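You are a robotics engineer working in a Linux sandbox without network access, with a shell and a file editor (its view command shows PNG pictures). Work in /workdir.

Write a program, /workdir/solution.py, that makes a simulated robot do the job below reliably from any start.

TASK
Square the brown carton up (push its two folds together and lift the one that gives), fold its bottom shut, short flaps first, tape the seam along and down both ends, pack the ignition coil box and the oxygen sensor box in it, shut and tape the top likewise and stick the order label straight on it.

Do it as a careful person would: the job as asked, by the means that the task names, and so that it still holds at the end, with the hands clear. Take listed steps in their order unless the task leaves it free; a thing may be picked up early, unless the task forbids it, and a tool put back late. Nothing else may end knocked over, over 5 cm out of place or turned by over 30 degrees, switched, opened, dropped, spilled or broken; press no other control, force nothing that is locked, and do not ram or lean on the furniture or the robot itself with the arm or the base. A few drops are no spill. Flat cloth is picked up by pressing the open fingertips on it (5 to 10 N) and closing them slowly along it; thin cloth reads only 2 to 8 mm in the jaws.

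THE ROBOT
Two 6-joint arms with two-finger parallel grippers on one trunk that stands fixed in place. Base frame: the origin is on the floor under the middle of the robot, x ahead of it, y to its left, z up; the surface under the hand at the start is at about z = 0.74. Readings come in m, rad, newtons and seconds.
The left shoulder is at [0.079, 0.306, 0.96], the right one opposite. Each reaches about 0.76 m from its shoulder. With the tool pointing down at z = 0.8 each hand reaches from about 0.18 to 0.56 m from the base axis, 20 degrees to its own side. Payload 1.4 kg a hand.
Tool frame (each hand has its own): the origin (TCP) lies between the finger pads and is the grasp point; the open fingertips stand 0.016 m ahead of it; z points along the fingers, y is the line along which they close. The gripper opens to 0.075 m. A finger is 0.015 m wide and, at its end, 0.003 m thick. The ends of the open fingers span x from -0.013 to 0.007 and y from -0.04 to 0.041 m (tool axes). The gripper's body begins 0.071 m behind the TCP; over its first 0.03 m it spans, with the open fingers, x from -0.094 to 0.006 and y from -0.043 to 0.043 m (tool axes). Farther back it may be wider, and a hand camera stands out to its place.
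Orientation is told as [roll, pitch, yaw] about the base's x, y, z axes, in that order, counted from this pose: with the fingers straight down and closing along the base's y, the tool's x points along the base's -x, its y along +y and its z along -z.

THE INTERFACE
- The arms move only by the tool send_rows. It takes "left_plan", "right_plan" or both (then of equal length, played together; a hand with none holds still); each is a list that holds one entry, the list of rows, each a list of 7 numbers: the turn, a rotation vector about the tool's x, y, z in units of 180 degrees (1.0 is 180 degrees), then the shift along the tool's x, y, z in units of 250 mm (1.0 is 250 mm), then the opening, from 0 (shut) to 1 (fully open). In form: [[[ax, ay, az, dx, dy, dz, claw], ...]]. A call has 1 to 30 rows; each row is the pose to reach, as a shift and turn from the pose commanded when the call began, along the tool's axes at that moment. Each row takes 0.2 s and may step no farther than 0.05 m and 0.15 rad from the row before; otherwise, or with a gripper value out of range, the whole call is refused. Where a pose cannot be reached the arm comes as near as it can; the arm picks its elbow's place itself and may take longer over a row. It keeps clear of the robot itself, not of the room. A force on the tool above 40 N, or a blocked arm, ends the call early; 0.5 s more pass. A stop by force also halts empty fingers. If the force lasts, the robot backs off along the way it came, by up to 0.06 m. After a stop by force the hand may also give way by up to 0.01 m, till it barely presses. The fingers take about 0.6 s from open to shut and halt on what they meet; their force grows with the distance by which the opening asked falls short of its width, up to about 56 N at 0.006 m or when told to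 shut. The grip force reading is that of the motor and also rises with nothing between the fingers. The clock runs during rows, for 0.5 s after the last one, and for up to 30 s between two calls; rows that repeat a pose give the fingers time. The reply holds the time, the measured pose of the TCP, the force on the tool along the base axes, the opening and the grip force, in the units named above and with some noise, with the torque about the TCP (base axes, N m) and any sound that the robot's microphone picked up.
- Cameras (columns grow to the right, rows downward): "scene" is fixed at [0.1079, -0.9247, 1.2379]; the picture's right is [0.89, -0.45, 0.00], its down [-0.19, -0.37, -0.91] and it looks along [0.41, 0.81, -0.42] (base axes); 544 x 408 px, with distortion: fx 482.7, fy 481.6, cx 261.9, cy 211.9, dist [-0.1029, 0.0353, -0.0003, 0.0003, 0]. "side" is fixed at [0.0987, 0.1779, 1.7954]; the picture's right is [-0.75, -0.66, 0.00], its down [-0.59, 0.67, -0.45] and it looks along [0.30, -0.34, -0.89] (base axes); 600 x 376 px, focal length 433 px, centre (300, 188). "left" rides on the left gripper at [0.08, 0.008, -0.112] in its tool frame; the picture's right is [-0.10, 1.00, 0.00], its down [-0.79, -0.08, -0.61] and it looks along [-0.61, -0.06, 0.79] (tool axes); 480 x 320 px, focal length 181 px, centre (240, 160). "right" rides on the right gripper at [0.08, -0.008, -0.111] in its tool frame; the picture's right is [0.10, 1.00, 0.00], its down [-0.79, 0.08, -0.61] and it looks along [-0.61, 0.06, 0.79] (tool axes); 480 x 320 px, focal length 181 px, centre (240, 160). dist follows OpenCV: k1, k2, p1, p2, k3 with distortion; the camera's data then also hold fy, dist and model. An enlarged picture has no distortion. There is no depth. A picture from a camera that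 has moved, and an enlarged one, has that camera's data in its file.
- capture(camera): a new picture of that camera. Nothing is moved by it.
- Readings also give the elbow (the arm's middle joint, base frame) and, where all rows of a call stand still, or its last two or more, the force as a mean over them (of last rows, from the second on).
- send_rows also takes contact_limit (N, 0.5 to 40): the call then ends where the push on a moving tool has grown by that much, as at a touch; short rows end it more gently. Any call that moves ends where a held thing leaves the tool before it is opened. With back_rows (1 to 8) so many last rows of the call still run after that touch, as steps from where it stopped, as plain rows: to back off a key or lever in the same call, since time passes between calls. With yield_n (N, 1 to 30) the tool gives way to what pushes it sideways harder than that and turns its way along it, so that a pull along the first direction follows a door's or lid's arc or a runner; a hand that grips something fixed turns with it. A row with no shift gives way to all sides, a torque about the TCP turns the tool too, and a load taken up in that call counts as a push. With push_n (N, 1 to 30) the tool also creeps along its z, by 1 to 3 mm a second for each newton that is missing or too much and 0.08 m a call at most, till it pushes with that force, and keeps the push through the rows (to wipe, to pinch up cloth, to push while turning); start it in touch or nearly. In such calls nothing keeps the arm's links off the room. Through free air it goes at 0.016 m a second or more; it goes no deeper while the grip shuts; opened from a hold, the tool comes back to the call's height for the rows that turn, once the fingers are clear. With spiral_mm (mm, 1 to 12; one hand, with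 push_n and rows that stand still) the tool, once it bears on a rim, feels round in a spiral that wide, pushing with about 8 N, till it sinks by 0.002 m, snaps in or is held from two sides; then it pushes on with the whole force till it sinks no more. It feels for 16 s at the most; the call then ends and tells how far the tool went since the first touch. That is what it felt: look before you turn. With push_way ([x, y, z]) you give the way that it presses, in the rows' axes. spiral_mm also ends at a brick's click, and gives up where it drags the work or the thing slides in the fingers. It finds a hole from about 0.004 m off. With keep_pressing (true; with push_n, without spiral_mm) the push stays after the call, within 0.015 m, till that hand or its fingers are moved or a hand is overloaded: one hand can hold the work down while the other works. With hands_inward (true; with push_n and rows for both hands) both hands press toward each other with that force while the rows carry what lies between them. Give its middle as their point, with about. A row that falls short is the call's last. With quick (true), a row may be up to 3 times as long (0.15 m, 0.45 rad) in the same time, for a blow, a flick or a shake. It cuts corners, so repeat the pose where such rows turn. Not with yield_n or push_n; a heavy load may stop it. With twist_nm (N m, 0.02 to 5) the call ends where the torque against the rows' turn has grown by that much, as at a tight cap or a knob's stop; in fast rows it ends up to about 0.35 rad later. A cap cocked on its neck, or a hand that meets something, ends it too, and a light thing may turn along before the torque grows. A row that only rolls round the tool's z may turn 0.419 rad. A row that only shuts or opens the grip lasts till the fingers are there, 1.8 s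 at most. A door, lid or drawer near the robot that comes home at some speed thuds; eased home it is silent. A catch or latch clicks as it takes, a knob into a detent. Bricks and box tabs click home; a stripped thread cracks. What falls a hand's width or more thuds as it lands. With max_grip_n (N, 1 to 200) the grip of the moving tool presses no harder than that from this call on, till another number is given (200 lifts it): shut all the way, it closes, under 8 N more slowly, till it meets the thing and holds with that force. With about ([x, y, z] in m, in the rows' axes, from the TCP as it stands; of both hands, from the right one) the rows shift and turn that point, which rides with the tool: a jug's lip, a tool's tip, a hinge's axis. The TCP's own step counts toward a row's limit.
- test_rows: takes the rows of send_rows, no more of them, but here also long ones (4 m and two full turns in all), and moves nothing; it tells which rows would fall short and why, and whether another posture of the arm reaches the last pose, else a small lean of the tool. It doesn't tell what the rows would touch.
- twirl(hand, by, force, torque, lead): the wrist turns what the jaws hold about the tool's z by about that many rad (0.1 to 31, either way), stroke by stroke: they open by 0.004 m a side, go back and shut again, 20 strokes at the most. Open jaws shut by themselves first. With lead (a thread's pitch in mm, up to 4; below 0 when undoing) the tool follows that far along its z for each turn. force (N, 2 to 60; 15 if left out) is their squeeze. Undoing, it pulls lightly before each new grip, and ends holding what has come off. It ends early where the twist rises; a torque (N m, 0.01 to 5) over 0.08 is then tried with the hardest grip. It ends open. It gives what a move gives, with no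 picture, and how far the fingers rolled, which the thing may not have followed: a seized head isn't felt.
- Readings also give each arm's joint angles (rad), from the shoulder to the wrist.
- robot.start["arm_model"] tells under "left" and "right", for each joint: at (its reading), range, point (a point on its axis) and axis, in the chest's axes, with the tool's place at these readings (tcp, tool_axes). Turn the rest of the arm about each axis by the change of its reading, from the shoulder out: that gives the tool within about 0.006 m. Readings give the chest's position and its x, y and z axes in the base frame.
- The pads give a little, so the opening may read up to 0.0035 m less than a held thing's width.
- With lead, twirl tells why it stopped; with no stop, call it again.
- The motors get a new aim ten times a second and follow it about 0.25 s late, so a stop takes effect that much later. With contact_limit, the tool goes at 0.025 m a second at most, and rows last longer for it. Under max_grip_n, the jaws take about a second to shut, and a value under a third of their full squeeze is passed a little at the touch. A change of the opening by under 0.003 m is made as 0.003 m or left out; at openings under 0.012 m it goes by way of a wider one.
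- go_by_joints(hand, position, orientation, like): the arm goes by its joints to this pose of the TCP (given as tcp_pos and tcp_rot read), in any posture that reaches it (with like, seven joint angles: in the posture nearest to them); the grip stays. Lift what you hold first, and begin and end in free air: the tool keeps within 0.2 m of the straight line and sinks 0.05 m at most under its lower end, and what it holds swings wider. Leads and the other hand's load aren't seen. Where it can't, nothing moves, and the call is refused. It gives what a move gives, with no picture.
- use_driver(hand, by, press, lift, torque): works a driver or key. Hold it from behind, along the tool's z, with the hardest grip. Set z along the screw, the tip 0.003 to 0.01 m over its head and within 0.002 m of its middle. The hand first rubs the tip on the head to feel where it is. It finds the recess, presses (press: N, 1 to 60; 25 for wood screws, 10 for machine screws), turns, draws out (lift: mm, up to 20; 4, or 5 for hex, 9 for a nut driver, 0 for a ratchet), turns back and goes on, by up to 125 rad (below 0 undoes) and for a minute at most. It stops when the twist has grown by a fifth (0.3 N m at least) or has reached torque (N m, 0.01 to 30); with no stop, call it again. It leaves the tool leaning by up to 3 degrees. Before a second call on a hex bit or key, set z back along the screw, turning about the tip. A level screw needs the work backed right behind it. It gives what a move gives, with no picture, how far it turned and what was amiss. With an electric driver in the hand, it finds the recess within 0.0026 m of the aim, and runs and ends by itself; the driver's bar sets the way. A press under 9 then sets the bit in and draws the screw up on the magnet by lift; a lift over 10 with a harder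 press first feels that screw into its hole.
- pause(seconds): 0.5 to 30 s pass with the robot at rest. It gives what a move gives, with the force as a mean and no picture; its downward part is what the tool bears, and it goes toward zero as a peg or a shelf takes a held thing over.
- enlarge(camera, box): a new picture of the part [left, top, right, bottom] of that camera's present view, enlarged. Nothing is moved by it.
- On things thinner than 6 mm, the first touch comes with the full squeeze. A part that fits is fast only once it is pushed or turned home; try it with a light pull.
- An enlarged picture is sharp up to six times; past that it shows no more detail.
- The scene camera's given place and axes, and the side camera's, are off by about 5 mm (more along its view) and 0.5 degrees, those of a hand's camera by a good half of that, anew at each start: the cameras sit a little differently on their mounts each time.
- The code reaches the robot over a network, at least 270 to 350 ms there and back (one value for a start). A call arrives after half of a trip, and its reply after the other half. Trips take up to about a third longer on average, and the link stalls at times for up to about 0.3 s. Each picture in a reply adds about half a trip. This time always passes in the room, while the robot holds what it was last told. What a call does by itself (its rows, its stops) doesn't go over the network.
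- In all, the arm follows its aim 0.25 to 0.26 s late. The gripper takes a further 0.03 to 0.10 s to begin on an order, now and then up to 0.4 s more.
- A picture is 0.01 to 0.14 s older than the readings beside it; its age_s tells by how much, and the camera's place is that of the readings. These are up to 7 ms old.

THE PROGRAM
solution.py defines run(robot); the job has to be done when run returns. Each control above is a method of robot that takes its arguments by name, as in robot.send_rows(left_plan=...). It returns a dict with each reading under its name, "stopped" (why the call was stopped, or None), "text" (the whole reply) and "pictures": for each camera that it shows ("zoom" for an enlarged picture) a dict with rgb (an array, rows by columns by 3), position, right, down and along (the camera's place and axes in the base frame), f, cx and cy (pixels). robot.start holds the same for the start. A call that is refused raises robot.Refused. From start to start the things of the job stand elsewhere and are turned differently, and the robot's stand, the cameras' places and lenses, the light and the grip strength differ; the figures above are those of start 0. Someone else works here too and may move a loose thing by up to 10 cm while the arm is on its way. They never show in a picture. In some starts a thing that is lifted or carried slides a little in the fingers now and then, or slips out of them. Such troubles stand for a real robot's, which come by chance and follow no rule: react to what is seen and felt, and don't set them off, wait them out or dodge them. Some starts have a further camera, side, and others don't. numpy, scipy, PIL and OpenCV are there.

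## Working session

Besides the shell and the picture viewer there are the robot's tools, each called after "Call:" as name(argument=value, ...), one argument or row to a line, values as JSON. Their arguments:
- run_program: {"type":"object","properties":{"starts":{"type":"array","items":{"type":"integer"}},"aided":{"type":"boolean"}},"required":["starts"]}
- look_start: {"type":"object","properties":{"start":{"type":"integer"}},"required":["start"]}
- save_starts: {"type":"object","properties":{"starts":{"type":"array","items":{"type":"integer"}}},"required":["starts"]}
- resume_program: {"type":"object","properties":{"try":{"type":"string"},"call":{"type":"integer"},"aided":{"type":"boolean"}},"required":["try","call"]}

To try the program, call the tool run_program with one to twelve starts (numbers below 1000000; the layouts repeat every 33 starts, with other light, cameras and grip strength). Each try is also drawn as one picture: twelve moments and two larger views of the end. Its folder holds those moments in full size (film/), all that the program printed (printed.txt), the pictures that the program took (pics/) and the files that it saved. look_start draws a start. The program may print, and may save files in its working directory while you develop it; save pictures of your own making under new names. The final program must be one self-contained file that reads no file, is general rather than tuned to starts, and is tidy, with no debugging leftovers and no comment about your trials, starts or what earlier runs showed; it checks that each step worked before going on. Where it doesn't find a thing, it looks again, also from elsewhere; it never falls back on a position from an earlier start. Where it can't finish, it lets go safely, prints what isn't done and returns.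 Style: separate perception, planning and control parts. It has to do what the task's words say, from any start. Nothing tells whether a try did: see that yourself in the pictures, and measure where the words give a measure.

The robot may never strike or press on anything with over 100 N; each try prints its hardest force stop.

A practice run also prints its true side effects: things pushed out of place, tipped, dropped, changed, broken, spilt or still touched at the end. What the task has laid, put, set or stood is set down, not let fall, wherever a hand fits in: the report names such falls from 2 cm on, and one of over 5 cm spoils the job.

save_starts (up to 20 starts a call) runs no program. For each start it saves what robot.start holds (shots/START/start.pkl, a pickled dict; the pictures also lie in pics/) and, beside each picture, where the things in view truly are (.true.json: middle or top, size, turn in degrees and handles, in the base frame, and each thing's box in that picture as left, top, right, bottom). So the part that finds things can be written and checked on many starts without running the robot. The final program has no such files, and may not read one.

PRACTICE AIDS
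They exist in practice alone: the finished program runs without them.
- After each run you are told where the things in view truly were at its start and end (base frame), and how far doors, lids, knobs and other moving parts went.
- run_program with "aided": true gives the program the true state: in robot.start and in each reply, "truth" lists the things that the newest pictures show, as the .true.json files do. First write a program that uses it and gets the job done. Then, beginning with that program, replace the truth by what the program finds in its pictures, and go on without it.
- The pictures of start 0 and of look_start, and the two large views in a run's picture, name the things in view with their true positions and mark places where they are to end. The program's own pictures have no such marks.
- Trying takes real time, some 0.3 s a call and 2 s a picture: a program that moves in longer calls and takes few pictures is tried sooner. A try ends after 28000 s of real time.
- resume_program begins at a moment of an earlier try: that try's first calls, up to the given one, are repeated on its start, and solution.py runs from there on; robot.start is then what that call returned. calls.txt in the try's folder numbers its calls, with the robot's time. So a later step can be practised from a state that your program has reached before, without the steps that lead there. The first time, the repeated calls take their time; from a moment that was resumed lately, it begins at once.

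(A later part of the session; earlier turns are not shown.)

```bash
cd /workdir && cat src/f_job.py
```

```text
class Job:
    """The steps of the job; each looks first, acts, and checks what came of it."""

    def __init__(self, robot):
        calibration = Calibration()
        self.rig = Rig(robot, calibration)
        self.eyes = Eyes(robot, self.rig.hands, calibration)
        self.left, self.right = self.rig.hands
        self.carton, self.gun, self.feeder, self.leaflet = Carton(), Gun(), Feeder(), Leaflet()
        self.items = [Item('ignition coil box', (0.15, 0.052, 0.045), 'blue', 2.5), Item('oxygen sensor box', (0.11, 0.045, 0.04), 'green', 1.2)]
        self.label = Thing('order label', [label_part(HEIGHT + BOARD)])
        self.on_table, self.patience = [], 12
        self.edge, self.flat_spot, self.spot = None, None, vec(0.42, -0.14)

    def steps(self):
        def closing(end):
            return [('fold the right %s flap' % end, self.fold_short, RIGHT), ('fold the left %s flap' % end, self.fold_short, LEFT),
                    ('fold the front %s flap' % end, self.fold_long, FRONT), ('fold the back %s flap' % end, self.fold_long, BACK),
                    ('tape the ' + end, self.tape)]
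        return [('find the things', self.survey), ('lay the gun ready', self.park_gun), ('make room', self.make_room),
                ('draw the carton near', self.slide_carton), ('square the carton up', self.square_up),
                ('stand it on end', self.stand_up, Carton.BOTTOM_UP), *closing('bottom'),
                ('lay the carton down', self.lay_down), ('stand it upright', self.stand_up, Carton.UPRIGHT),
                ('pack the first box', self.pack), ('pack the second box', self.pack),
                *closing('top'), ('lay the label on', self.lay_label), ('press the label down', self.press_label),
                ('put the gun back', self.return_gun)]

    def blocks(self, *without):
        return [block for thing in self.on_table if thing not in (*without, self.left.load, self.right.load) for block in thing.blocks()]

    def go(self, hand, *aims, step=0.008, within=1.0, **options):
        self.make_way(hand, aims)
        self.rig.move({hand: aims}, step, **options)
        if gap(hand.pose, hand.aim.T)[0] > within:
            raise Setback('something holds the %s hand back' % hand.side)

    def travel(self, hand, aim):
        self.make_way(hand, [aim])
        self.rig.travel(hand, aim, self.blocks())

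    def make_way(self, hand, aims):
        other = self.rig.other(hand)
        if other.idle and arms_gap((hand, aims), (other, [other.aim])) < 0.05:
            self.watch(other, aims)

    def watch(self, hand, other_aims=()):
        """Takes the hand out of the other's way, to where its camera sees the carton."""
        other = self.rig.other(hand)
        for aim in lookouts(hand, vec(*self.spot, TABLE + 0.1)):
            if arms_gap((hand, [aim]), (other, [other.aim, *other_aims])) > 0.08:
                break
        if max(gap(aim.T, hand.aim.T)) > 0.05:
            self.rig.travel(hand, aim, self.blocks())
        hand.idle = True

    def see(self, thing, *spread):
        pictures = self.eyes.pictures(thing, self.blocks(thing) if thing in self.on_table else [])
        if not self.eyes.locate(thing, thing.spread(*spread), pictures):
            raise Setback('the %s is not to be seen' % thing.name)
        return pictures

    def confirm(self, thing, *spread):
        """A last look at a thing for which a hand stands ready."""
        before = thing.frame
        self.see(thing, *spread)
        if not near(before, thing.frame, 0.03, 14):
            raise Setback('the %s has moved' % thing.name)

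    def look_round(self, things):
        """Looks over the table from ever more sides until these things are found."""
        def found(thing):
            if thing is self.carton and thing.former:
                return self.eyes.settle_stance(thing, pictures)
            return thing in self.on_table and self.eyes.follow(thing, thing.spread(0.01, 0.08, *thing.play), pictures) or self.eyes.find(thing, pictures)
        pictures = []
        for count, views in enumerate(VIEWS):
            for hand, eye, target in zip(self.rig.hands, views[::2], views[1::2]):
                self.rig.travel(hand, viewpoint(hand, vec(*eye, 1.18), vec(*target, TABLE)), self.blocks() + [Block(np.eye(4), (0, -1, 0), (1, 1, 0.85))])
                hand.idle = True
            pictures = pictures[-4:] + [self.eyes.picture(camera) for camera in self.eyes.first]
            things = [thing for thing in things if not (count and found(thing))]
            if not things:
                return pictures
        raise Setback('the %s is not to be seen' % things[0].name)

    def let_go(self, hand):
        """Sets the hand's load down where it lay, or draws the hand back from what it touches."""
        if hand.load and hand.width > hand.load.width / 2 > hand.aim.width:
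            self.go(hand, above(hand, hand.pose, max(0.05, min(0.15, 0.98 - hand.point()[2]))))
            self.put(hand, hand.load.frame)
        elif hand.point()[2] < 1.02 and not hand.idle:
            hand.load = None
            self.go(hand, Aim(hand.pose))
            self.rig.grip(hand, min(OPEN, hand.width + 0.02))
            self.go(hand, above(hand, shifted(hand.aim.T, -0.06 * hand.aim.T[:3, 2]), 0.015))
        hand.load = None

    def recover(self):
        """Both hands let go and withdraw, and everything is looked for anew."""
        for _ in range(3):
            for action, hand in itertools.product((self.let_go, self.watch), self.rig.hands):
                with contextlib.suppress(Setback):
                    action(hand)
            if all(hand.idle and not hand.load for hand in self.rig.hands):
                with contextlib.suppress(Setback):
                    self.look_round(self.on_table)
                return True
        return False

    def attempt(self, name, step, *arguments):
        for _ in range(5):
            try:
                step(*arguments)
                return True
            except Setback as setback:
                print('Trying to %s: %s' % (name, setback))
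            self.patience -= 1
            if not self.recover() or self.patience < 0:
                break
        return False

    def survey(self):
        things = [self.carton, *self.items, self.feeder, self.gun, self.leaflet]
        for hand in self.rig.hands:
            self.rig.relax(hand)
        pictures = self.look_round(things)
        self.eyes.match(things, [thing.spread(0.005, 0.03) for thing in things], pictures)
        self.on_table, self.edge = things, table_edge(pictures, things)
        self.choose_spot()

    def choose_spot(self):
        """Where the carton is worked on: well on the table, and with room for the left hand beside the feeder."""
        def room(place):
            q = self.left.kin.ik(Squaring(place).left(0, out=0.015).T)[0]
            return min(0.01, clearance(self.left.kin, q, hand_balls(0), self.feeder.blocks(), floor=0)[0])
        depth = np.clip(0.1 - apply(inv(self.edge), (0, -0.15, TABLE))[0], 0.415, 0.445)
        self.spot = vec(depth, -0.14 - (depth - 0.415))
        self.flat_spot = max((flat_pose(min(depth, 0.43) - back, y, 0) for back in (0, 0.015) for y in (-0.2, -0.21, -0.22, -0.23)), key=room)

    def seize(self, hand, thing, grasp):
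        """Grips the thing where it is seen to lie from just above."""
        self.travel(hand, above(hand, thing.frame @ grasp, 0.09, width=OPEN))
        self.confirm(thing, 0.008, 0.06)
        T = thing.frame @ grasp
        self.go(hand, above(hand, T, 0.045), Aim(T, bears=0), step=0.015, within=0.016)
        self.rig.grip(hand, 0, thing.squeeze)
        if not 0.75 < hand.width / thing.width < 1.2:
            raise Setback('the %s is not in the jaws' % thing.name)
        thing.note_home()
        return T

    def take(self, hand, thing, grasp):
        T = self.seize(hand, thing, grasp)
        hand.load, hand.grasp = thing, grasp
        self.go(hand, above(hand, T, 0.008), above(hand, T, 0.03), step=0.012)

    def release(self, hand, width):
        self.rig.grip(hand, width)
        hand.load = None

    def put(self, hand, place):
        T, thing = place @ hand.grasp, hand.load
        self.travel(hand, above(hand, T, 0.03))
        self.go(hand, above(hand, T, 0.004), above(hand, T, -0.002, bears=0))
        thing.put(place)
        self.leave(hand, T)

    def leave(self, hand, T):
        self.release(hand, OPEN)
        self.go(hand, above(hand, T, 0.04), above(hand, T, 0.08), step=0.02)

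    def carry(self, thing, hands, places):
        """Takes the thing to one of the places(); where no hand can, it is first drawn nearer."""
        for _ in range(4):
            plan = plan_carry(thing, hands, places(), self.blocks(thing))
            if plan:
                hand, grasp, place = plan
                self.watch(self.rig.other(hand))
                self.take(hand, thing, grasp)
                self.put(hand, place)
                return self.confirm(thing, 0.008, 0.06)
            self.draw_near(thing, hands)
        raise Setback('no hand can carry the %s' % thing.name)

    def draw_near(self, thing, hands):
        """Drags the thing by its near end, or else hooks it with the shut fingers."""
        def stroke():
            return reachable(hand, (hooking(hand, thing, end, camera) for end in thing.ends for camera in (1, -1)), 0.04, self.blocks(thing), 0)
        hands = sorted(hands, key=lambda hand: np.linalg.norm(thing.frame[:3, 3] - hand.kin.base))
        hand, grasp, shift = plan_drag(thing, hands, self.blocks(thing)) or (hands[0], None, None)
        self.watch(self.rig.other(hand))
        if grasp is None:
            self.travel(hand, stroke()[0])
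            self.confirm(thing, 0.008, 0.06)
            thing.note_home()
            self.go(hand, *stroke(), step=0.01)
        else:
            self.go(hand, Aim(shifted(self.seize(hand, thing, grasp), shift)))
            thing.put(shifted(thing.frame, shift))
            self.leave(hand, hand.aim.T)
        self.watch(hand)
        self.see(thing, 0.015, 0.15)

    def gun_grasp(self):
        return grasp_at(Gun.handle, 15)

    def park_gun(self):
        """Lays the gun down turned, so that it can be gripped with the camera toward its nose."""
        places = [np.r_[(x, y) - (rot(Z, rad(yaw)) @ Gun.ROLL)[:2], rad(yaw)]
                  for x in np.arange(0.42, 0.53, 0.02) for y in np.arange(-0.69, -0.58, 0.02) for yaw in (25, 35, 45)]
        places.sort(key=lambda p: np.linalg.norm((p - self.gun.state) * (1, 1, 0.1)))
        self.carry(self.gun, [self.right], lambda: (T for T in free_places(self.gun, places, self.blocks(self.gun), self.edge)
                                                    if self.right.margin([Aim(shifted(T @ self.gun_grasp(), Z * 0.04), 5 * Z)]) > 0.15))

    def return_gun(self):
        home = self.gun.home
        inward = unit(self.right.kin.base[:2] - home[:2])
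        places = [flat_pose(*home + (*inward * shift, rad(turn))) for shift, turn in ((0, 0), (0.015, 0), (0.015, -10), (0.025, -17), (0.035, -21))]
        if not near(self.gun.frame, places[0], 0.03, 14):
            self.carry(self.gun, [self.right], lambda: places)
        self.watch(self.right)

    def work_place(self, stance):
        return flat_pose(self.spot[0], -0.215, rad(12)) if stance == Carton.UPRIGHT else flat_pose(*self.spot, rad(20))

    def places_near(self, item, blocks):
        places = np.array(list(itertools.product(np.arange(0.26, 0.65, 0.02), np.arange(-0.44, 0.4, 0.02), np.radians(range(-180, 180, 15)))))
        change = np.c_[places[:, :2] - item.state[:2], 0.05 * wrap(places[:, 2] - item.state[2])]
        return free_places(item, places[np.argsort(np.linalg.norm(change, axis=1))], self.blocks(item) + blocks, self.edge)

    def make_room(self):
        """Moves the items out of the way of the carton and of the hand at its left fold."""
        zones = [Block(self.flat_spot, (-0.15, -0.3, 0), (0.15, 0.2, 0.1)), Block(self.flat_spot, (-0.1, 0, 0), (0.1, 0.27, 0.1))]
        for item in sorted(self.items, key=lambda item: -item.state[1]):
            if min(zone.distance(apply(item.frame, item.balls[:, :3])).min() for zone in zones) < 0.03:
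                self.carry(item, self.rig.hands, lambda: self.places_near(item, zones))

    def slide_carton(self):
        goal = self.flat_spot
        for _ in range(4):
            if near(self.carton.frame, goal, 0.02, 6):
                return
            frames = [blend(self.carton.frame, goal, s) for s in np.linspace(0, 1, 7)]
            own_side = np.clip(0.18 * self.carton.state[2], -0.09, 0.09)
            strokes = {hand: reachable(hand, (dragging(hand, frames, (x, y)) for x in (own_side * np.sign(y), 0, -0.09, 0.09)), 0.03)
                       for hand, y in zip(self.rig.hands, (0.135, -0.115))}
            for hand, stroke in strokes.items():
                self.travel(hand, stroke[0])
            self.rig.move(strokes, 0.01)
            self.carton.put(goal)
            self.see(self.carton, 0.015, 0.1)
        raise Setback('the carton does not follow the fingers')

    def square_up(self):
        left, right, carton = self.left, self.right, self.carton
        if carton.opening > 65:
            return
        angle, down = (2, 3) if carton.opening < 8 else (carton.opening, 0)
        if down:
            self.slide_carton()
        stroke = Squaring(carton.frame)
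        self.travel(left, eased(left, stroke.left(0, out=0.015, up=0.09)))
        self.travel(right, eased(right, stroke.right(angle, 0, 0, out=0.015, up=0.09)))
        self.confirm(carton, 0.006, 0.03)
        stroke = Squaring(carton.frame)
        self.rig.move({left: [stroke.left(0, out=0.015, up=0.012), stroke.left(0, out=0.015), stroke.left(2), stroke.left(7)],
                       right: [stroke.right(angle, 0, 0, out=0.015, up=0.012), stroke.right(angle, 0, -down / 2, out=0.015),
                               stroke.right(angle, 2, -down / 2), stroke.right(angle, 7, -down)]}, max_grip_n=15)
        stroke.feel(left, right, angle)
        self.rig.move({hand: [eased(hand, aim) for aim in aims] for hand, aims in zip(self.rig.hands, stroke.opening(angle))})
        self.go(left, stroke.left(0, 24, 0.025, 0.03), stroke.left(0, 24, 0.05, 0.09), stroke.left(0, 24, 0.14, 0.14), step=0.025)
        carton.state[3] = rad(82)
        self.watch(left)
        self.go(right, *stroke.overbending())
        self.watch(right)
        self.see(carton, 0.012, 0.08, 0.2)
        if carton.opening < 65:
            raise Setback('the carton has not opened')

    def stand_up(self, stance):
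        """Stands the lying carton on its far end."""
        def stroke():
            start = carton.frame
            crease = apply(inv(start), carton.crease(BACK)[:3, 3])
            vault = vaulting(start, crease, shifted(end, (0.015, -0.015, 0)), HEIGHT + (BOARD if stance == carton.UPRIGHT else FLAP))
            return onto_upper_flap(start, crease) + [eased(right, aim, 0.05 * Z) for aim in vault]
        right, carton, end = self.right, self.carton, self.work_place(stance)
        if carton.stance == stance:
            return
        self.square_up()
        self.watch(self.left)
        self.make_way(right, stroke())
        self.travel(right, stroke()[0])
        self.confirm(carton, 0.008, 0.06, 0.04)
        aims = stroke()
        self.go(right, *aims[1:4], step=0.02, within=0.02)
        self.go(right, aims[4], step=0.004, max_grip_n=200)
        self.grip_board(right)
        carton.expect(stance, end)
        self.go(right, *aims[5:], step=0.01)
        self.rig.grip(right, 0.035)
        self.go(right, above(right, right.aim.T, 0.06), step=0.015)
        self.see(carton, 0.015, 0.12, 0.2, (0.05, 0.05, 0.1, 0.05))
        carton.former = None

    def grip_board(self, hand):
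        self.rig.grip(hand, 0)
        if not 0.001 < hand.width < 0.007:
            raise Setback('the flap is not in the jaws')

    def see_flap(self, side):
        self.see(self.carton, 0.01, 0.08, 0.06, 0.04 + Carton.LOOSE * np.eye(4)[side])
        return self.carton.flaps[side]

    def fold_short(self, side):
        """Holds the flap bent well past flat, so that it springs back little."""
        right, carton = self.right, self.carton
        depth = 0.035 if carton.stance == carton.BOTTOM_UP else 0.031

        def stroke():
            return reachable(right, (ramping(right, carton.crease(side), depth, swivel) for swivel in (0, 6, -6, 12, -12, 18, -18)),
                             blocks=carton.part_blocks()[4:8:2])
        self.lead_carton(self.work_place(carton.stance))
        self.watch(self.left)
        self.travel(right, stroke()[0])
        self.confirm(carton, 0.006, 0.04, 0.03, [0.04] * 4)
        aims = stroke()
        self.go(right, *aims[:-4], rest=2)
        for _ in range(2):
            short = right.point()[2] - carton.crease(side)[2, 3] + depth
            if short > 0.005:
                self.go(right, right.aim.but(T=shifted(right.aim.T, -Z * 0.004)), step=0.002)
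        self.rig.pause(25)
        self.go(right, *aims[-4:], step=0.012)
        carton.state[3], carton.state[4 + side] = rad(88), rad(77)
        if self.see_flap(side) < 64:
            raise Setback('the flap has sprung back')

    def take_flap(self, strokes):
        """The left jaws take a long flap; strokes(pitch) gives the choices. Gives what remains of the stroke."""
        def stroke():
            return reachable(self.left, (s for pitch in range(5, 33, 3) for s in strokes(pitch)), 0.05, self.blocks(self.carton))
        self.travel(self.left, stroke()[0])
        self.confirm(self.carton, 0.006, 0.04, 0.03, [0.04] * 4)
        aims = stroke()
        self.go(self.left, *aims[:2], step=0.015, within=0.015)
        self.grip_board(self.left)
        return aims[2:]

    def leave_flap(self, aims):
        self.go(self.left, *aims[:-1])
        self.rig.grip(self.left, 0.022)
        self.go(self.left, aims[-1], step=0.015)

    def lead_carton(self, place, shift=0.04, turn=12):
        """Leads the carton to the place by a long flap, unless it is about there."""
        carton = self.carton
        for _ in range(3):
            if near(carton.frame, place, shift, turn):
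                return
            self.watch(self.right)
            self.leave_flap(self.take_flap(lambda pitch: [leading(carton.crease(side), carton.flaps[side], pitch, place @ inv(carton.frame))
                                                          for side in (BACK, FRONT)]))
            carton.put(place)
            self.see(carton, 0.01, 0.08, 0.06, [0.05] * 4)
        raise Setback('the carton does not follow the hand')

    def fold_long(self, side):
        """While the first long flap passes over the short ones, the right hand holds them down."""
        left, right, carton = self.left, self.right, self.carton
        self.lead_carton(self.work_place(carton.stance))
        if side == FRONT:
            self.travel(right, bridging(carton.top, 0.1))
        aims = self.take_flap(lambda pitch: [rolling_over(carton.crease(side), carton.flaps[side], pitch)])
        if side == FRONT:
            self.go(right, bridging(carton.top, 0.025), bridging(carton.top, -0.002, 2))
            self.go(left, *aims[:2], within=0.015)
            self.go(right, bridging(carton.top, 0.11), step=0.015)
            self.watch(right)
        self.go(left, *aims[1:4], within=0.015)
        self.go(left, *aims[4:-2])
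        self.rig.pause(10)
        self.leave_flap(aims[-2:])
        carton.state[[3, 4 + RIGHT, 4 + LEFT, 4 + side]] = np.radians((89, 87, 87, 44))
        if self.see_flap(side) < 35:
            raise Setback('the flap has sprung back')

    def tape(self):
        left, right, carton = self.left, self.right, self.carton
        if carton.flaps[BACK] < 65:
            self.lead_carton(flat_pose(self.spot[0], -0.105, rad(52)), 0.018, 4)
        self.travel(left, eased(left, straddling(carton.top, 0.1)))
        self.take(right, self.gun, self.gun_grasp())
        self.travel(right, Taping(carton.top, right.grasp).onto_first_end()[0])
        self.confirm(carton, 0.006, 0.04, 0.01, [0.05] * 4)
        top, gun = carton.top, Taping(carton.top, right.grasp)
        self.go(left, *shutting(top), within=0.02)
        carton.state[3:] = math.pi / 2
        self.go(right, *gun.onto_first_end())
        gun.feel(right, Y)
        self.go(right, *gun.onto_top())
        gun.feel(right, Z)
        self.go(right, *gun.to_middle(), within=0.025)
        self.go(left, *stepping_aside(top), step=0.015)
        self.go(right, *gun.to_corner())
        gun.feel(right, Z)
        self.go(right, *gun.round_corner(), within=0.02)
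        self.go(left, steadying(top, 0.002, 18, 2))
        self.go(right, *gun.onto_second_end())
        gun.feel(right, Y)
        self.go(right, *gun.cutting())
        self.go(left, steadying(top, 0.002, 18))
        self.go(right, *gun.leaving(), step=0.012)
        self.go(left, steadying(top, 0.002), steadying(top, 0.05), eased(left, steadying(top @ pose(np.eye(3), (0.03, 0.12, 0)), 0.06)), step=0.015)
        self.put(right, self.gun.frame)
        self.check_tape()
        carton.taped = True

    def check_tape(self):
        top = self.carton.top
        self.watch(self.left)
        self.travel(self.right, viewpoint(self.right, apply(top, (-0.2, -0.28, 0.07)), apply(top, (-0.03, -0.2, -0.15))))
        contrast = tape_contrast(self.carton, self.see(self.carton, 0.01, 0.06))
        if (contrast < 0.15).any():
            raise Setback('a stretch of the seam is bare')

    def turn_carton(self):
        carton, sides = self.carton, dict(zip(self.rig.hands, (1, -1)))
        if carton.state[2] < rad(22):
            return
        for hand, side in sides.items():
            self.travel(hand, turning(hand, carton.top, side, 0.03, 0.08))
        self.confirm(carton, 0.01, 0.06)
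        tops = [carton.top @ pose(rot(Z, turn), 0) for turn in np.linspace(0, rad(14) - carton.state[2], 7)]
        self.rig.move({hand: [turning(hand, tops[0], side, 0.025), *[turning(hand, top, side, push=1) for top in tops],
                              turning(hand, tops[-1], side, 0.03), turning(hand, tops[-1], side, 0.06, 0.05)] for hand, side in sides.items()})
        carton.put(tops[-1])

    def lay_down(self):
        """Lifts the carton between two fingertips, about which it swings onto its side."""
        carton, sides = self.carton, dict(zip(self.rig.hands, (1, -1)))

        def pinch(F, *rows, step=0.008):
            self.rig.move({hand: [eased(hand, pinching(F, side, *row)) for row in rows] for hand, side in sides.items()}, step)
        if carton.stance != carton.BOTTOM_UP:
            return
        self.turn_carton()
        for hand, side in sides.items():
            self.travel(hand, eased(hand, pinching(carton.frame, side, -0.045, 0.16, 0.05)))
        self.confirm(carton, 0.012, 0.1)
        start, end = carton.frame, flat_pose(self.spot[0], -0.125, rad(6))
        pinch(start, (-0.045, 0.12, 0.02), step=0.015)
        carton.expect(carton.ON_SIDE, end @ pose(np.eye(3), -Y * WIDTH / 2))
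        pinch(start, (-0.045, 0.12, 0, 2), (-0.045, 0.12, 0, 8), (-0.02, 0.145, 0, 8), (0, 0.165, 0, 8), (0.02, 0.176, 0, 8), step=0.006)
        pinch(end, (0, 0.176, 0, 8), (0, 0.122, 0, 8), (0, 0.122), (0, 0.122, 0.025))
        pinch(end, (0, 0.2, 0.07), step=0.02)
        self.see(carton, 0.015, 0.1)
        carton.former = None

    def pack(self):
        right, carton = self.right, self.carton
        items = [item for item in self.items if item in self.on_table]
        item = min(items, key=lambda i: np.linalg.norm(i.frame[:3, 3] - right.kin.base))
        grasps = [grasp_at(item.handle, Item.LEAN, turned) for turned in (False, True)]

        def ways(place, spare=0.0):
            return [g for g in grasps if right.kin.ik(shifted(place @ g, Z * 0.02))[1] > spare and can_grasp(right, place @ g, self.blocks(item))]

        def stroke():
            ends = sorted((1, -1), key=lambda end: -end * right.aim.T[:3, 0] @ carton.frame[:3, 1])
            return reachable(right, (packing(right, item, carton.frame, len(items) == 2, end) for end in ends), blocks=carton.part_blocks())
        if not ways(item.frame, 0.1):
            self.carry(item, self.rig.hands, lambda: (T for T in self.places_near(item, []) if ways(T, 0.2)))
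        self.watch(self.left)
        self.take(right, item, max(ways(item.frame), key=lambda g: right.kin.ik(item.frame @ g)[1]))
        self.travel(right, stroke()[0])
        self.confirm(carton, 0.006, 0.04, 0, [0.04] * 4)
        down = stroke()
        self.go(right, *down[:3], within=0.02)
        self.go(right, *down[3:], rest=2, within=0.025)
        self.release(right, item.width + 0.009)
        self.on_table.remove(item)
        self.go(right, *down[-2::-1], step=0.012)
        if area_inside(item, carton, self.see(carton, 0.008, 0.06, 0, [0.04] * 4)) < 0.3:
            self.on_table.append(item)
            raise Setback('the %s is not in the carton' % item.name)

    def lay_label(self):
        left, carton = self.left, self.carton
        self.watch(self.right)

        def frames():
            return shifted(self.feeder.frame, Z * Feeder.HEIGHT), carton.top @ pose(rot(Z, -math.pi / 2), (-0.038, 0, BOARD / 2))

        def strokes():
            source, goal = frames()
            for pitch, swivel, camera in itertools.product((5, 10, 15, 20, 25), (0, 15, -15, 30, -30, 45, -45, 60, -60), (1, -1)):
                way = swivel, pitch, camera
                yield [by_label_end(source, *way, 0.04, 0.05, width=0.036), by_label_end(source, *way, 0.025, 0.004), by_label_end(source, *way),
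                       by_label_end(source, *way, 0.005, 0.02), by_label_end(source, *way, 0.01, 0.1), by_label_end(source, *way, 0.01, 0.18),
                       by_label_end(goal, *way, 0, 0.14), by_label_end(goal, *way, 0, 0.07), by_label_end(goal, *way, 0, 0.02),
                       by_label_end(goal, *way, 0, 0.024, width=0.015), by_label_end(goal, *way, 0.03, 0.03), by_label_end(goal, *way, 0.05, 0.08)]
        self.travel(left, reachable(left, strokes(), blocks=self.blocks())[0])
        self.confirm(self.feeder, 0.006, 0.04)
        stroke = reachable(left, strokes(), blocks=self.blocks())
        self.go(left, *stroke[:3])
        self.rig.grip(left, 0)
        self.go(left, *stroke[3:6], step=0.012)
        self.travel(left, stroke[6])
        self.go(left, *stroke[7:], step=0.006)
        self.label.put(frames()[1])
        del self.feeder.parts[0]

    def press_label(self):
        left, carton, label = self.left, self.carton, self.label
        self.travel(left, straddling(carton.top, 0.08, 0, OPEN, -0.038, 0.06))
        self.see(label, 0.012, 0.08)
        face = shifted(label.frame, Z * (carton.top[2, 3] - TABLE)) @ pose(rot(Z, math.pi / 2), 0)
        self.go(left, *[straddling(face, *row, 0.032, 0, along) for along in (0, -0.02, -0.04, 0.02, 0.04)
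                        for row in ((0.015, 0), (0.002, 0), (0.002, 9), (0.002, 0), (0.015, 0))])
        self.watch(left)
        self.see(label, 0.008, 0.05)
```

```bash
cd /workdir && cat src/a_geom.py src/b_things.py
```

```text
import contextlib
import itertools
import math

import numpy as np
import cv2
from scipy.spatial.transform import Rotation
from scipy.linalg import block_diag
from scipy.spatial.distance import cdist

DOWN = np.diag([-1.0, 1.0, -1.0])
X, Y, Z = np.eye(3)
rad = math.radians


def vec(*a):
    return np.array(a, float)


def unit(v):
    v = np.asarray(v, float)
    return v / np.linalg.norm(v)


def rot(axis, angle):
    return Rotation.from_rotvec(unit(axis) * angle).as_matrix()


def rotvec(R):
    return Rotation.from_matrix(R).as_rotvec()


def from_rotvec(v):
    return Rotation.from_rotvec(v).as_matrix()


def wrap(a, period=2 * math.pi):
    return (a + period / 2) % period - period / 2


def pose(R, p):
    T = np.eye(4)
    T[:3, :3] = R
    T[:3, 3] = p
    return T


def inv(T):
    return pose(T[:3, :3].T, -T[:3, :3].T @ T[:3, 3])


def apply(T, P):
    return np.asarray(P, float) @ T[:3, :3].T + T[:3, 3]


def shifted(T, d):
    return pose(T[:3, :3], T[:3, 3] + np.asarray(d, float))


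def blend(A, B, s):
    R = A[:3, :3] @ from_rotvec(s * rotvec(A[:3, :3].T @ B[:3, :3]))
    return pose(R, A[:3, 3] * (1 - s) + B[:3, 3] * s)


def gap(A, B):
    return (np.linalg.norm(A[:3, 3] - B[:3, 3]),
            np.linalg.norm(rotvec(A[:3, :3].T @ B[:3, :3])))


def near(A, B, shift, degrees):
    return np.all(np.less(gap(A, B), (shift, rad(degrees))))


def tool_axes(z, x_hint):
    """Tool orientation with the fingers along z and the camera's side towards x_hint."""
    z = unit(z)
    x = unit(np.asarray(x_hint, float) - z * np.dot(x_hint, z))
    return np.column_stack([x, np.cross(z, x), z])


def from_rpy(rpy):
    return Rotation.from_euler('xyz', rpy).as_matrix() @ DOWN


def to_rpy(R):
    return Rotation.from_matrix(R @ DOWN.T).as_euler('xyz')


class Kinematics:
    """Closed-form kinematics of one arm; its measures come from the robot's own arm model."""
    USED = [0, 1, 3, 4, 5, 6]

    def __init__(self, model, chest):
        at = np.array(model['at'])[self.USED]
        point = np.array(model['point'])[self.USED] + chest
        self.range = np.array(model['range'])[self.USED]
        self.mirror = float(np.sign(model['axis'][0][2]))
        self.base = vec(point[0][0], point[0][1], point[1][2])
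        self.offset = np.linalg.norm((point[1] - point[0])[:2])
        self.upper = np.linalg.norm(point[2] - point[1])
        self.fore = np.linalg.norm(point[3] - point[2])
        plane = rot(Z, self.mirror * at[0])
        fore = plane.T @ (point[3] - point[2])
        self.fore_angle = math.atan2(fore[0], fore[2]) - at[1] - at[2]
        self.range[2, 0] = 0.2 - self.fore_angle
        pitch = at[1] + at[2] + at[3]
        link = plane @ vec(math.sin(pitch), 0, math.cos(pitch))
        self.link = float(np.dot(point[4] - point[3], link))
        centre = point[3] + link * self.link
        self.tool = np.array(model['tool_axes']) @ (np.array(model['tcp']) + chest - centre)

    def chain(self, q):
        """Shoulder, elbow, wrist and wrist centre, the tool's axes and the TCP, for one posture or many."""
        q = np.asarray(q)
        yaw, pitch = self.mirror * q[..., 0], q[..., 1:4].sum(-1)
        out = np.stack([np.cos(yaw), np.sin(yaw), 0 * yaw], -1)
        points = [self.base + out * self.offset]
        for length, a in ((self.upper, q[..., 1]), (self.fore, q[..., 1] + q[..., 2] + self.fore_angle), (self.link, pitch)):
            points.append(points[-1] + length * (out * np.sin(a)[..., None] + Z * np.cos(a)[..., None]))
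        wrist = Rotation.from_euler('ZYX', np.stack([yaw, pitch - math.pi, self.mirror * (math.pi / 2 - q[..., 4])], -1))
        R = wrist.as_matrix() @ DOWN @ Rotation.from_rotvec(self.mirror * q[..., 5:6] * Z).as_matrix()
        return points, R, points[-1] + R @ self.tool

    def fk(self, q):
        return pose(*self.chain(q)[1:])

    def ik(self, T):
        """Joint angles for a tool pose, and their least distance from a limit (below 0: out of reach)."""
        R = T[:3, :3]
        w = T[:3, 3] - R @ self.tool - self.base
        yaw = math.atan2(w[1], w[0])
        c, s = math.cos(yaw), math.sin(yaw)
        M = np.array([[c, s, 0], [-s, c, 0], [0, 0, 1]]) @ R
        zx, zy, zz = M[:, 2]
        bend = math.asin(max(-1, min(1, zy)))
        pitch = math.atan2(zx, zz) % (2 * math.pi)
        x0 = vec(math.cos(pitch), 0, -math.sin(pitch))
        roll = math.atan2(-np.dot(x0, M[:, 1]), np.dot(x0, M[:, 0]))
        r = math.hypot(w[0], w[1]) - self.offset - self.link * math.sin(pitch)
        h = w[2] - self.link * math.cos(pitch)
        d = math.hypot(r, h)
        cosine = (d * d - self.upper ** 2 - self.fore ** 2) / (2 * self.upper * self.fore)
        elbow = math.acos(max(-1, min(1, cosine)))
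        shoulder = math.atan2(r, h) - math.atan2(self.fore * math.sin(elbow), self.upper + self.fore * math.cos(elbow))
        q = vec(self.mirror * yaw, shoulder, elbow - self.fore_angle, 0, math.pi / 2 - self.mirror * bend, self.mirror * roll)
        q[3] = wrap(pitch - q[1] - q[2])
        return q, self.margins(q).min() - max(0, cosine - 1)

    def margins(self, q):
        """The joints' distances from their limits; for the stretched elbow, the reach that is left in decimetres."""
        low = q - self.range[:, 0]
        low[2] = 10 * (self.upper + self.fore) * (math.cos(0.1) - math.cos(max(q[2] + self.fore_angle, 0) / 2))
        return np.minimum(low, self.range[:, 1] - q)

    def jacobian(self, q, at=None):
        """Rows: the shift of a point on the tool (else the TCP) and the tool's turn, for a small turn of each joint."""
        points, R, tcp = self.chain(q)
        plane = rot(Z, self.mirror * q[0])
        bend_axis = -self.mirror * plane @ rot(Y, q[1] + q[2] + q[3] - math.pi) @ X
        axes = np.array([self.mirror * Z, plane[:, 1], plane[:, 1], plane[:, 1], bend_axis, self.mirror * R[:, 2]])
        return np.hstack([np.cross(axes, (tcp if at is None else at) - [self.base, *points, points[3]]), axes]).T

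    def weight(self, q):
        """The torque of the arm's own weight at each joint."""
        (shoulder, elbow, wrist, centre), R, tcp = self.chain(q)
        middles = np.array([(shoulder + elbow) / 2, (elbow + wrist) / 2, (wrist + centre) / 2, centre, tcp + R @ (-0.035, 0, -0.09)])
        forces = np.outer((1.4, 1.0, 0.45, 0.4, 0.7), -9.81 * Z)
        return np.tril(np.hstack([forces, np.cross(middles - tcp, forces)]) @ self.jacobian(q), 1).sum(0)


TABLE = 0.74


def flat_pose(x, y, yaw, z=TABLE):
    return pose(rot(Z, yaw), (x, y, z))


def yaw_of(T):
    return math.atan2(T[1, 0], T[0, 0])


class Prism:
    """A convex part of one colour: an outline in x and y, between two heights."""

    def __init__(self, outline, low, high, colour):
        ring, n = np.array(outline, float), len(outline)
        self.colour = colour
        self.corners = np.vstack([np.c_[ring, np.full(n, z)] for z in (low, high)])
        side = np.roll(ring, -1, 0) - ring
        normals = np.c_[side[:, 1], -side[:, 0], np.zeros(n)] / np.linalg.norm(side, axis=1)[:, None]
        self.normals = np.vstack([normals, -Z, Z])
        self.offsets = np.r_[(normals[:, :2] * ring).sum(1), -low, high]
        self.edges = [e for i in range(n) for e in ((i, (i + 1) % n, i, n), (n + i, n + (i + 1) % n, i, n + 1), (i, n + i, (i - 1) % n, i))]

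    def hit(self, origin, rays):
        """The distance at which each ray enters the part, and the normal there."""
        slope = rays @ self.normals.T
        with np.errstate(divide='ignore', invalid='ignore'):
            t = (self.offsets - self.normals @ origin) / slope
        near = np.where(slope < 0, t, -np.inf)
        enter, leave = near.max(1), np.where(slope >= 0, t, np.inf).min(1)
        return np.where((enter < leave) & (enter > 0), enter, np.inf), self.normals[near.argmax(1)]


def slab(x, y, z, colour):
    return Prism([(x[0], y[0]), (x[1], y[0]), (x[1], y[1]), (x[0], y[1])], *z, colour)


def disc(centre, radius, z, colour):
    a = np.arange(20) * math.pi / 10
    return Prism(np.c_[np.cos(a), np.sin(a)] * radius * 1.008 + centre[:2], *z, colour)


def both(a):
    return -a, a


class Block:
    """A box that the arms have to keep clear of, and that hides what is behind it."""

    def __init__(self, T, low, high):
        low, high = vec(*low), vec(*high)
        self.T, self.half = pose(T[:3, :3], apply(T, (low + high) / 2)), (high - low) / 2

    def distance(self, P):
        d = np.abs((P - self.T[:3, 3]) @ self.T[:3, :3]) - self.half
        return np.linalg.norm(np.maximum(d, 0), axis=-1) + np.minimum(d.max(-1), 0)

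    def depth(self, eye, rays):
        return slab(*map(both, self.half), 'dark').hit(apply(inv(self.T), eye), rays @ self.T[:3, :3])[0]


TRUNK = [Block(np.eye(4), (-0.3, -0.43, 0.79), (0.17, 0.43, 0.856)), Block(np.eye(4), (-0.09, -0.04, 0), (-0.01, 0.04, 1.6))]


class Thing:
    """Parts at a place on the table; the state begins with x, y and yaw."""
    yaws, play, home = range(-75, 76, 15), (), None

    def __init__(self, name, parts, state=(0, 0, 0)):
        self.name, self.parts, self.state = name, parts, vec(*state)

    def poses(self, state):
        return [flat_pose(*state)] * len(self.parts)

    def spread(self, shift, turn):
        return [shift, shift, turn]

    def shapes(self):
        return [self.state]

    @property
    def frame(self):
        return flat_pose(*self.state[:3])

    def put(self, T):
        self.state = np.r_[T[:2, 3], yaw_of(T), self.state[3:]]

    def note_home(self):
        self.home = self.state if self.home is None else self.home

    def corners(self):
        return [apply(T, part.corners) for T, part in zip(self.poses(self.state), self.parts)]

    def part_blocks(self):
        return [Block(T, part.corners.min(0), part.corners.max(0)) for T, part in zip(self.poses(self.state), self.parts)]

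    def blocks(self):
        P = apply(inv(self.frame), np.vstack(self.corners()))
        return [Block(self.frame, P.min(0) * (1, 1, 0), P.max(0))]


class Item(Thing):
    LEAN = 10
    yaws = range(-90, 90, 15)

    def __init__(self, name, size, colour, weight):
        super().__init__(name, [slab(both(size[0] / 2), both(size[1] / 2), (0, size[2]), colour)])
        self.size, self.width, self.weight, self.squeeze = size, size[1], weight, 25
        self.middle, self.handle = vec(0, 0, size[2] / 2), vec(0, 0, size[2] - 0.009)
        self.ends = [vec(x, 0, size[2]) for x in both(size[0] / 2 - 0.008)]
        self.balls = np.array([(x, 0, size[2] / 2, 0.62 * size[1]) for x in np.linspace(*both(size[0] / 2 - 0.018), 5)])


class Gun(Thing):
    """The tape gun, lying on its side with the nose along x."""
    ROLL, ROLLER = vec(0.035, 0.0075, 0.029), vec(0.143, -0.051, 0.029)
    width, weight, squeeze = 0.022, 4.7, 200
    middle, handle, ends = vec(0.02, 0, 0.029), vec(-0.055, -0.0192, 0.029), [vec(-0.135, -0.0192, 0.044)]
    balls = np.array([(*ROLL, 0.06), (0.1, -0.02, 0.029, 0.04), (0.138, -0.045, 0.029, 0.033)]
                     + [(x, -0.0192, 0.029, 0.023) for x in (-0.06, -0.1, -0.14)])

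    def __init__(self):
        super().__init__('tape gun', [disc(self.ROLL, 0.038, (0.003, 0.055), 'red'), disc(self.ROLL, 0.055, (0.005, 0.053), 'brown'),
                                      slab((-0.156, -0.02), (-0.0302, -0.0082), (0.012, 0.046), 'red')])


class Feeder(Thing):
    """The label, whose near end juts out, and the feeder on which it lies."""
    HEIGHT, blocks = 0.075, Thing.part_blocks

    def __init__(self):
        super().__init__('order label', [label_part(self.HEIGHT), slab((-0.018, 0.092), both(0.06), (0, self.HEIGHT - 0.001), 'dark')])


def label_part(height):
    return slab(both(0.05), both(0.032), (height, height + 0.0004), 'white')


class Leaflet(Thing):
    """A sheet that leans back from the middle of its lower edge."""
    LEAN = pose(rot(Y, rad(30)), 0)
    yaws = range(-30, 31, 10)

    def __init__(self):
        super().__init__('leaflet', [slab((0, 0.001), both(0.21), (0, 0.305), 'white')])

    def poses(self, state):
        return [flat_pose(*state) @ self.LEAN]

    def blocks(self):
        return [Block(self.frame @ self.LEAN, (0, -0.21, 0), (0.1, 0.21, 0.305))]


LENGTH, WIDTH, HEIGHT, FLAP, BOARD = 0.21, 0.15, 0.101, 0.075, 0.0035
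FRONT, RIGHT, BACK, LEFT = range(4)


def panels(opening, first, second):
    """Poses of the four walls and of the flaps at both ends, about the middle of the tube, whose axis is z.

    The long walls run along y. In a wall's frame y points outward; in a flap's frame z runs from its crease.
    """
    across = vec(math.sin(opening), -math.cos(opening), 0) * WIDTH / 2
    folds = [-across + Y * LENGTH / 2, -across - Y * LENGTH / 2, across - Y * LENGTH / 2, across + Y * LENGTH / 2]
    walls, flaps = [], [[], []]
    for i in range(4):
        along = unit(folds[i] - folds[(i + 1) % 4])
        out = np.cross(Z, along)
        walls.append(pose(np.column_stack([along, out, Z]), (folds[i] + folds[(i + 1) % 4]) / 2 + out * BOARD / 2))
        for end, sign, angles in ((0, 1, first), (1, -1, second)):
            c, s = math.cos(angles[i]), math.sin(angles[i])
            hinge = np.array([[sign, 0, 0], [0, c, -s], [0, sign * s, sign * c]])
            flaps[end].append(walls[i] @ pose(hinge, Z * sign * (HEIGHT / 2 - BOARD * (i % 2))))
    return walls + flaps[0] + flaps[1]


class Carton(Thing):
    """State: x, y, yaw, the tube's opening angle, and the angles of the front, right, back and left flap at work."""
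    LYING, BOTTOM_UP, ON_SIDE, UPRIGHT = range(4)
    LOOSE = 0.2
    yaws = range(-75, 91, 15)

    def __init__(self):
        spans = [LENGTH / 2, WIDTH / 2] * 2
        walls = [slab(both(w), both(BOARD / 2), both(HEIGHT / 2 - BOARD * (i % 2)), 'brown') for i, w in enumerate(spans)]
        flaps = [slab(both(w - 0.003), both(BOARD / 2), (0, FLAP), 'brown') for w in spans]
        super().__init__('carton', walls + flaps * 2, (0, 0, 0, rad(2), 0, 0, 0, 0))
        self.stance, self.former, self.taped = self.LYING, None, False

    def expect(self, stance, place):
        self.former = self.stance, self.taped, self.state
        self.put(place)
        self.stance, self.taped, self.state[4:] = stance, False, 0

    def body(self, state):
        """The frame of the tube; the flaps at work are at its +z end."""
        if self.stance in (self.LYING, self.ON_SIDE):
            middle = vec(0, -WIDTH / 2 * (math.cos(state[3]) - 1), BOARD + WIDTH / 2 * math.sin(state[3]))
            return flat_pose(*state[:3]) @ pose(np.column_stack([Z, Y, -X]), middle)
        return flat_pose(*state[:3], TABLE + HEIGHT / 2 + (FLAP if self.stance == self.BOTTOM_UP else BOARD / 2))

    def poses(self, state):
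        body = self.body(state)
        return [body @ T for T in panels(state[3], state[4:], [math.pi / 2 * (self.stance >= self.ON_SIDE)] * 4)]

    def spread(self, shift, turn, opening=0.0, flaps=(0, 0, 0, 0)):
        return [shift, shift, turn, opening, *flaps]

    @property
    def play(self):
        """How far the opening and the flaps may have changed unseen."""
        return 0.1, [self.LOOSE * (self.stance in (self.BOTTOM_UP, self.UPRIGHT) and not self.taped)] * 4

    def shapes(self):
        openings = [a for a in (2, 25, 45, 65, 85) if self.stance == self.LYING and abs(a - self.opening) > 8]
        return [self.state] + [np.r_[self.state[:3], rad(a), self.state[4:]] for a in openings]

    @property
    def opening(self):
        return math.degrees(self.state[3])

    @property
    def flaps(self):
        return np.degrees(self.state[4:])

    @property
    def top(self):
        return self.body(self.state) @ pose(np.eye(3), Z * HEIGHT / 2)

    def crease(self, side):
        """The frame at the middle of a flap's crease, with x pointing into the tube."""
        return self.poses(self.state)[side] @ pose(rot(Z, -math.pi / 2), Z * (HEIGHT / 2 - BOARD * (side % 2)))
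```

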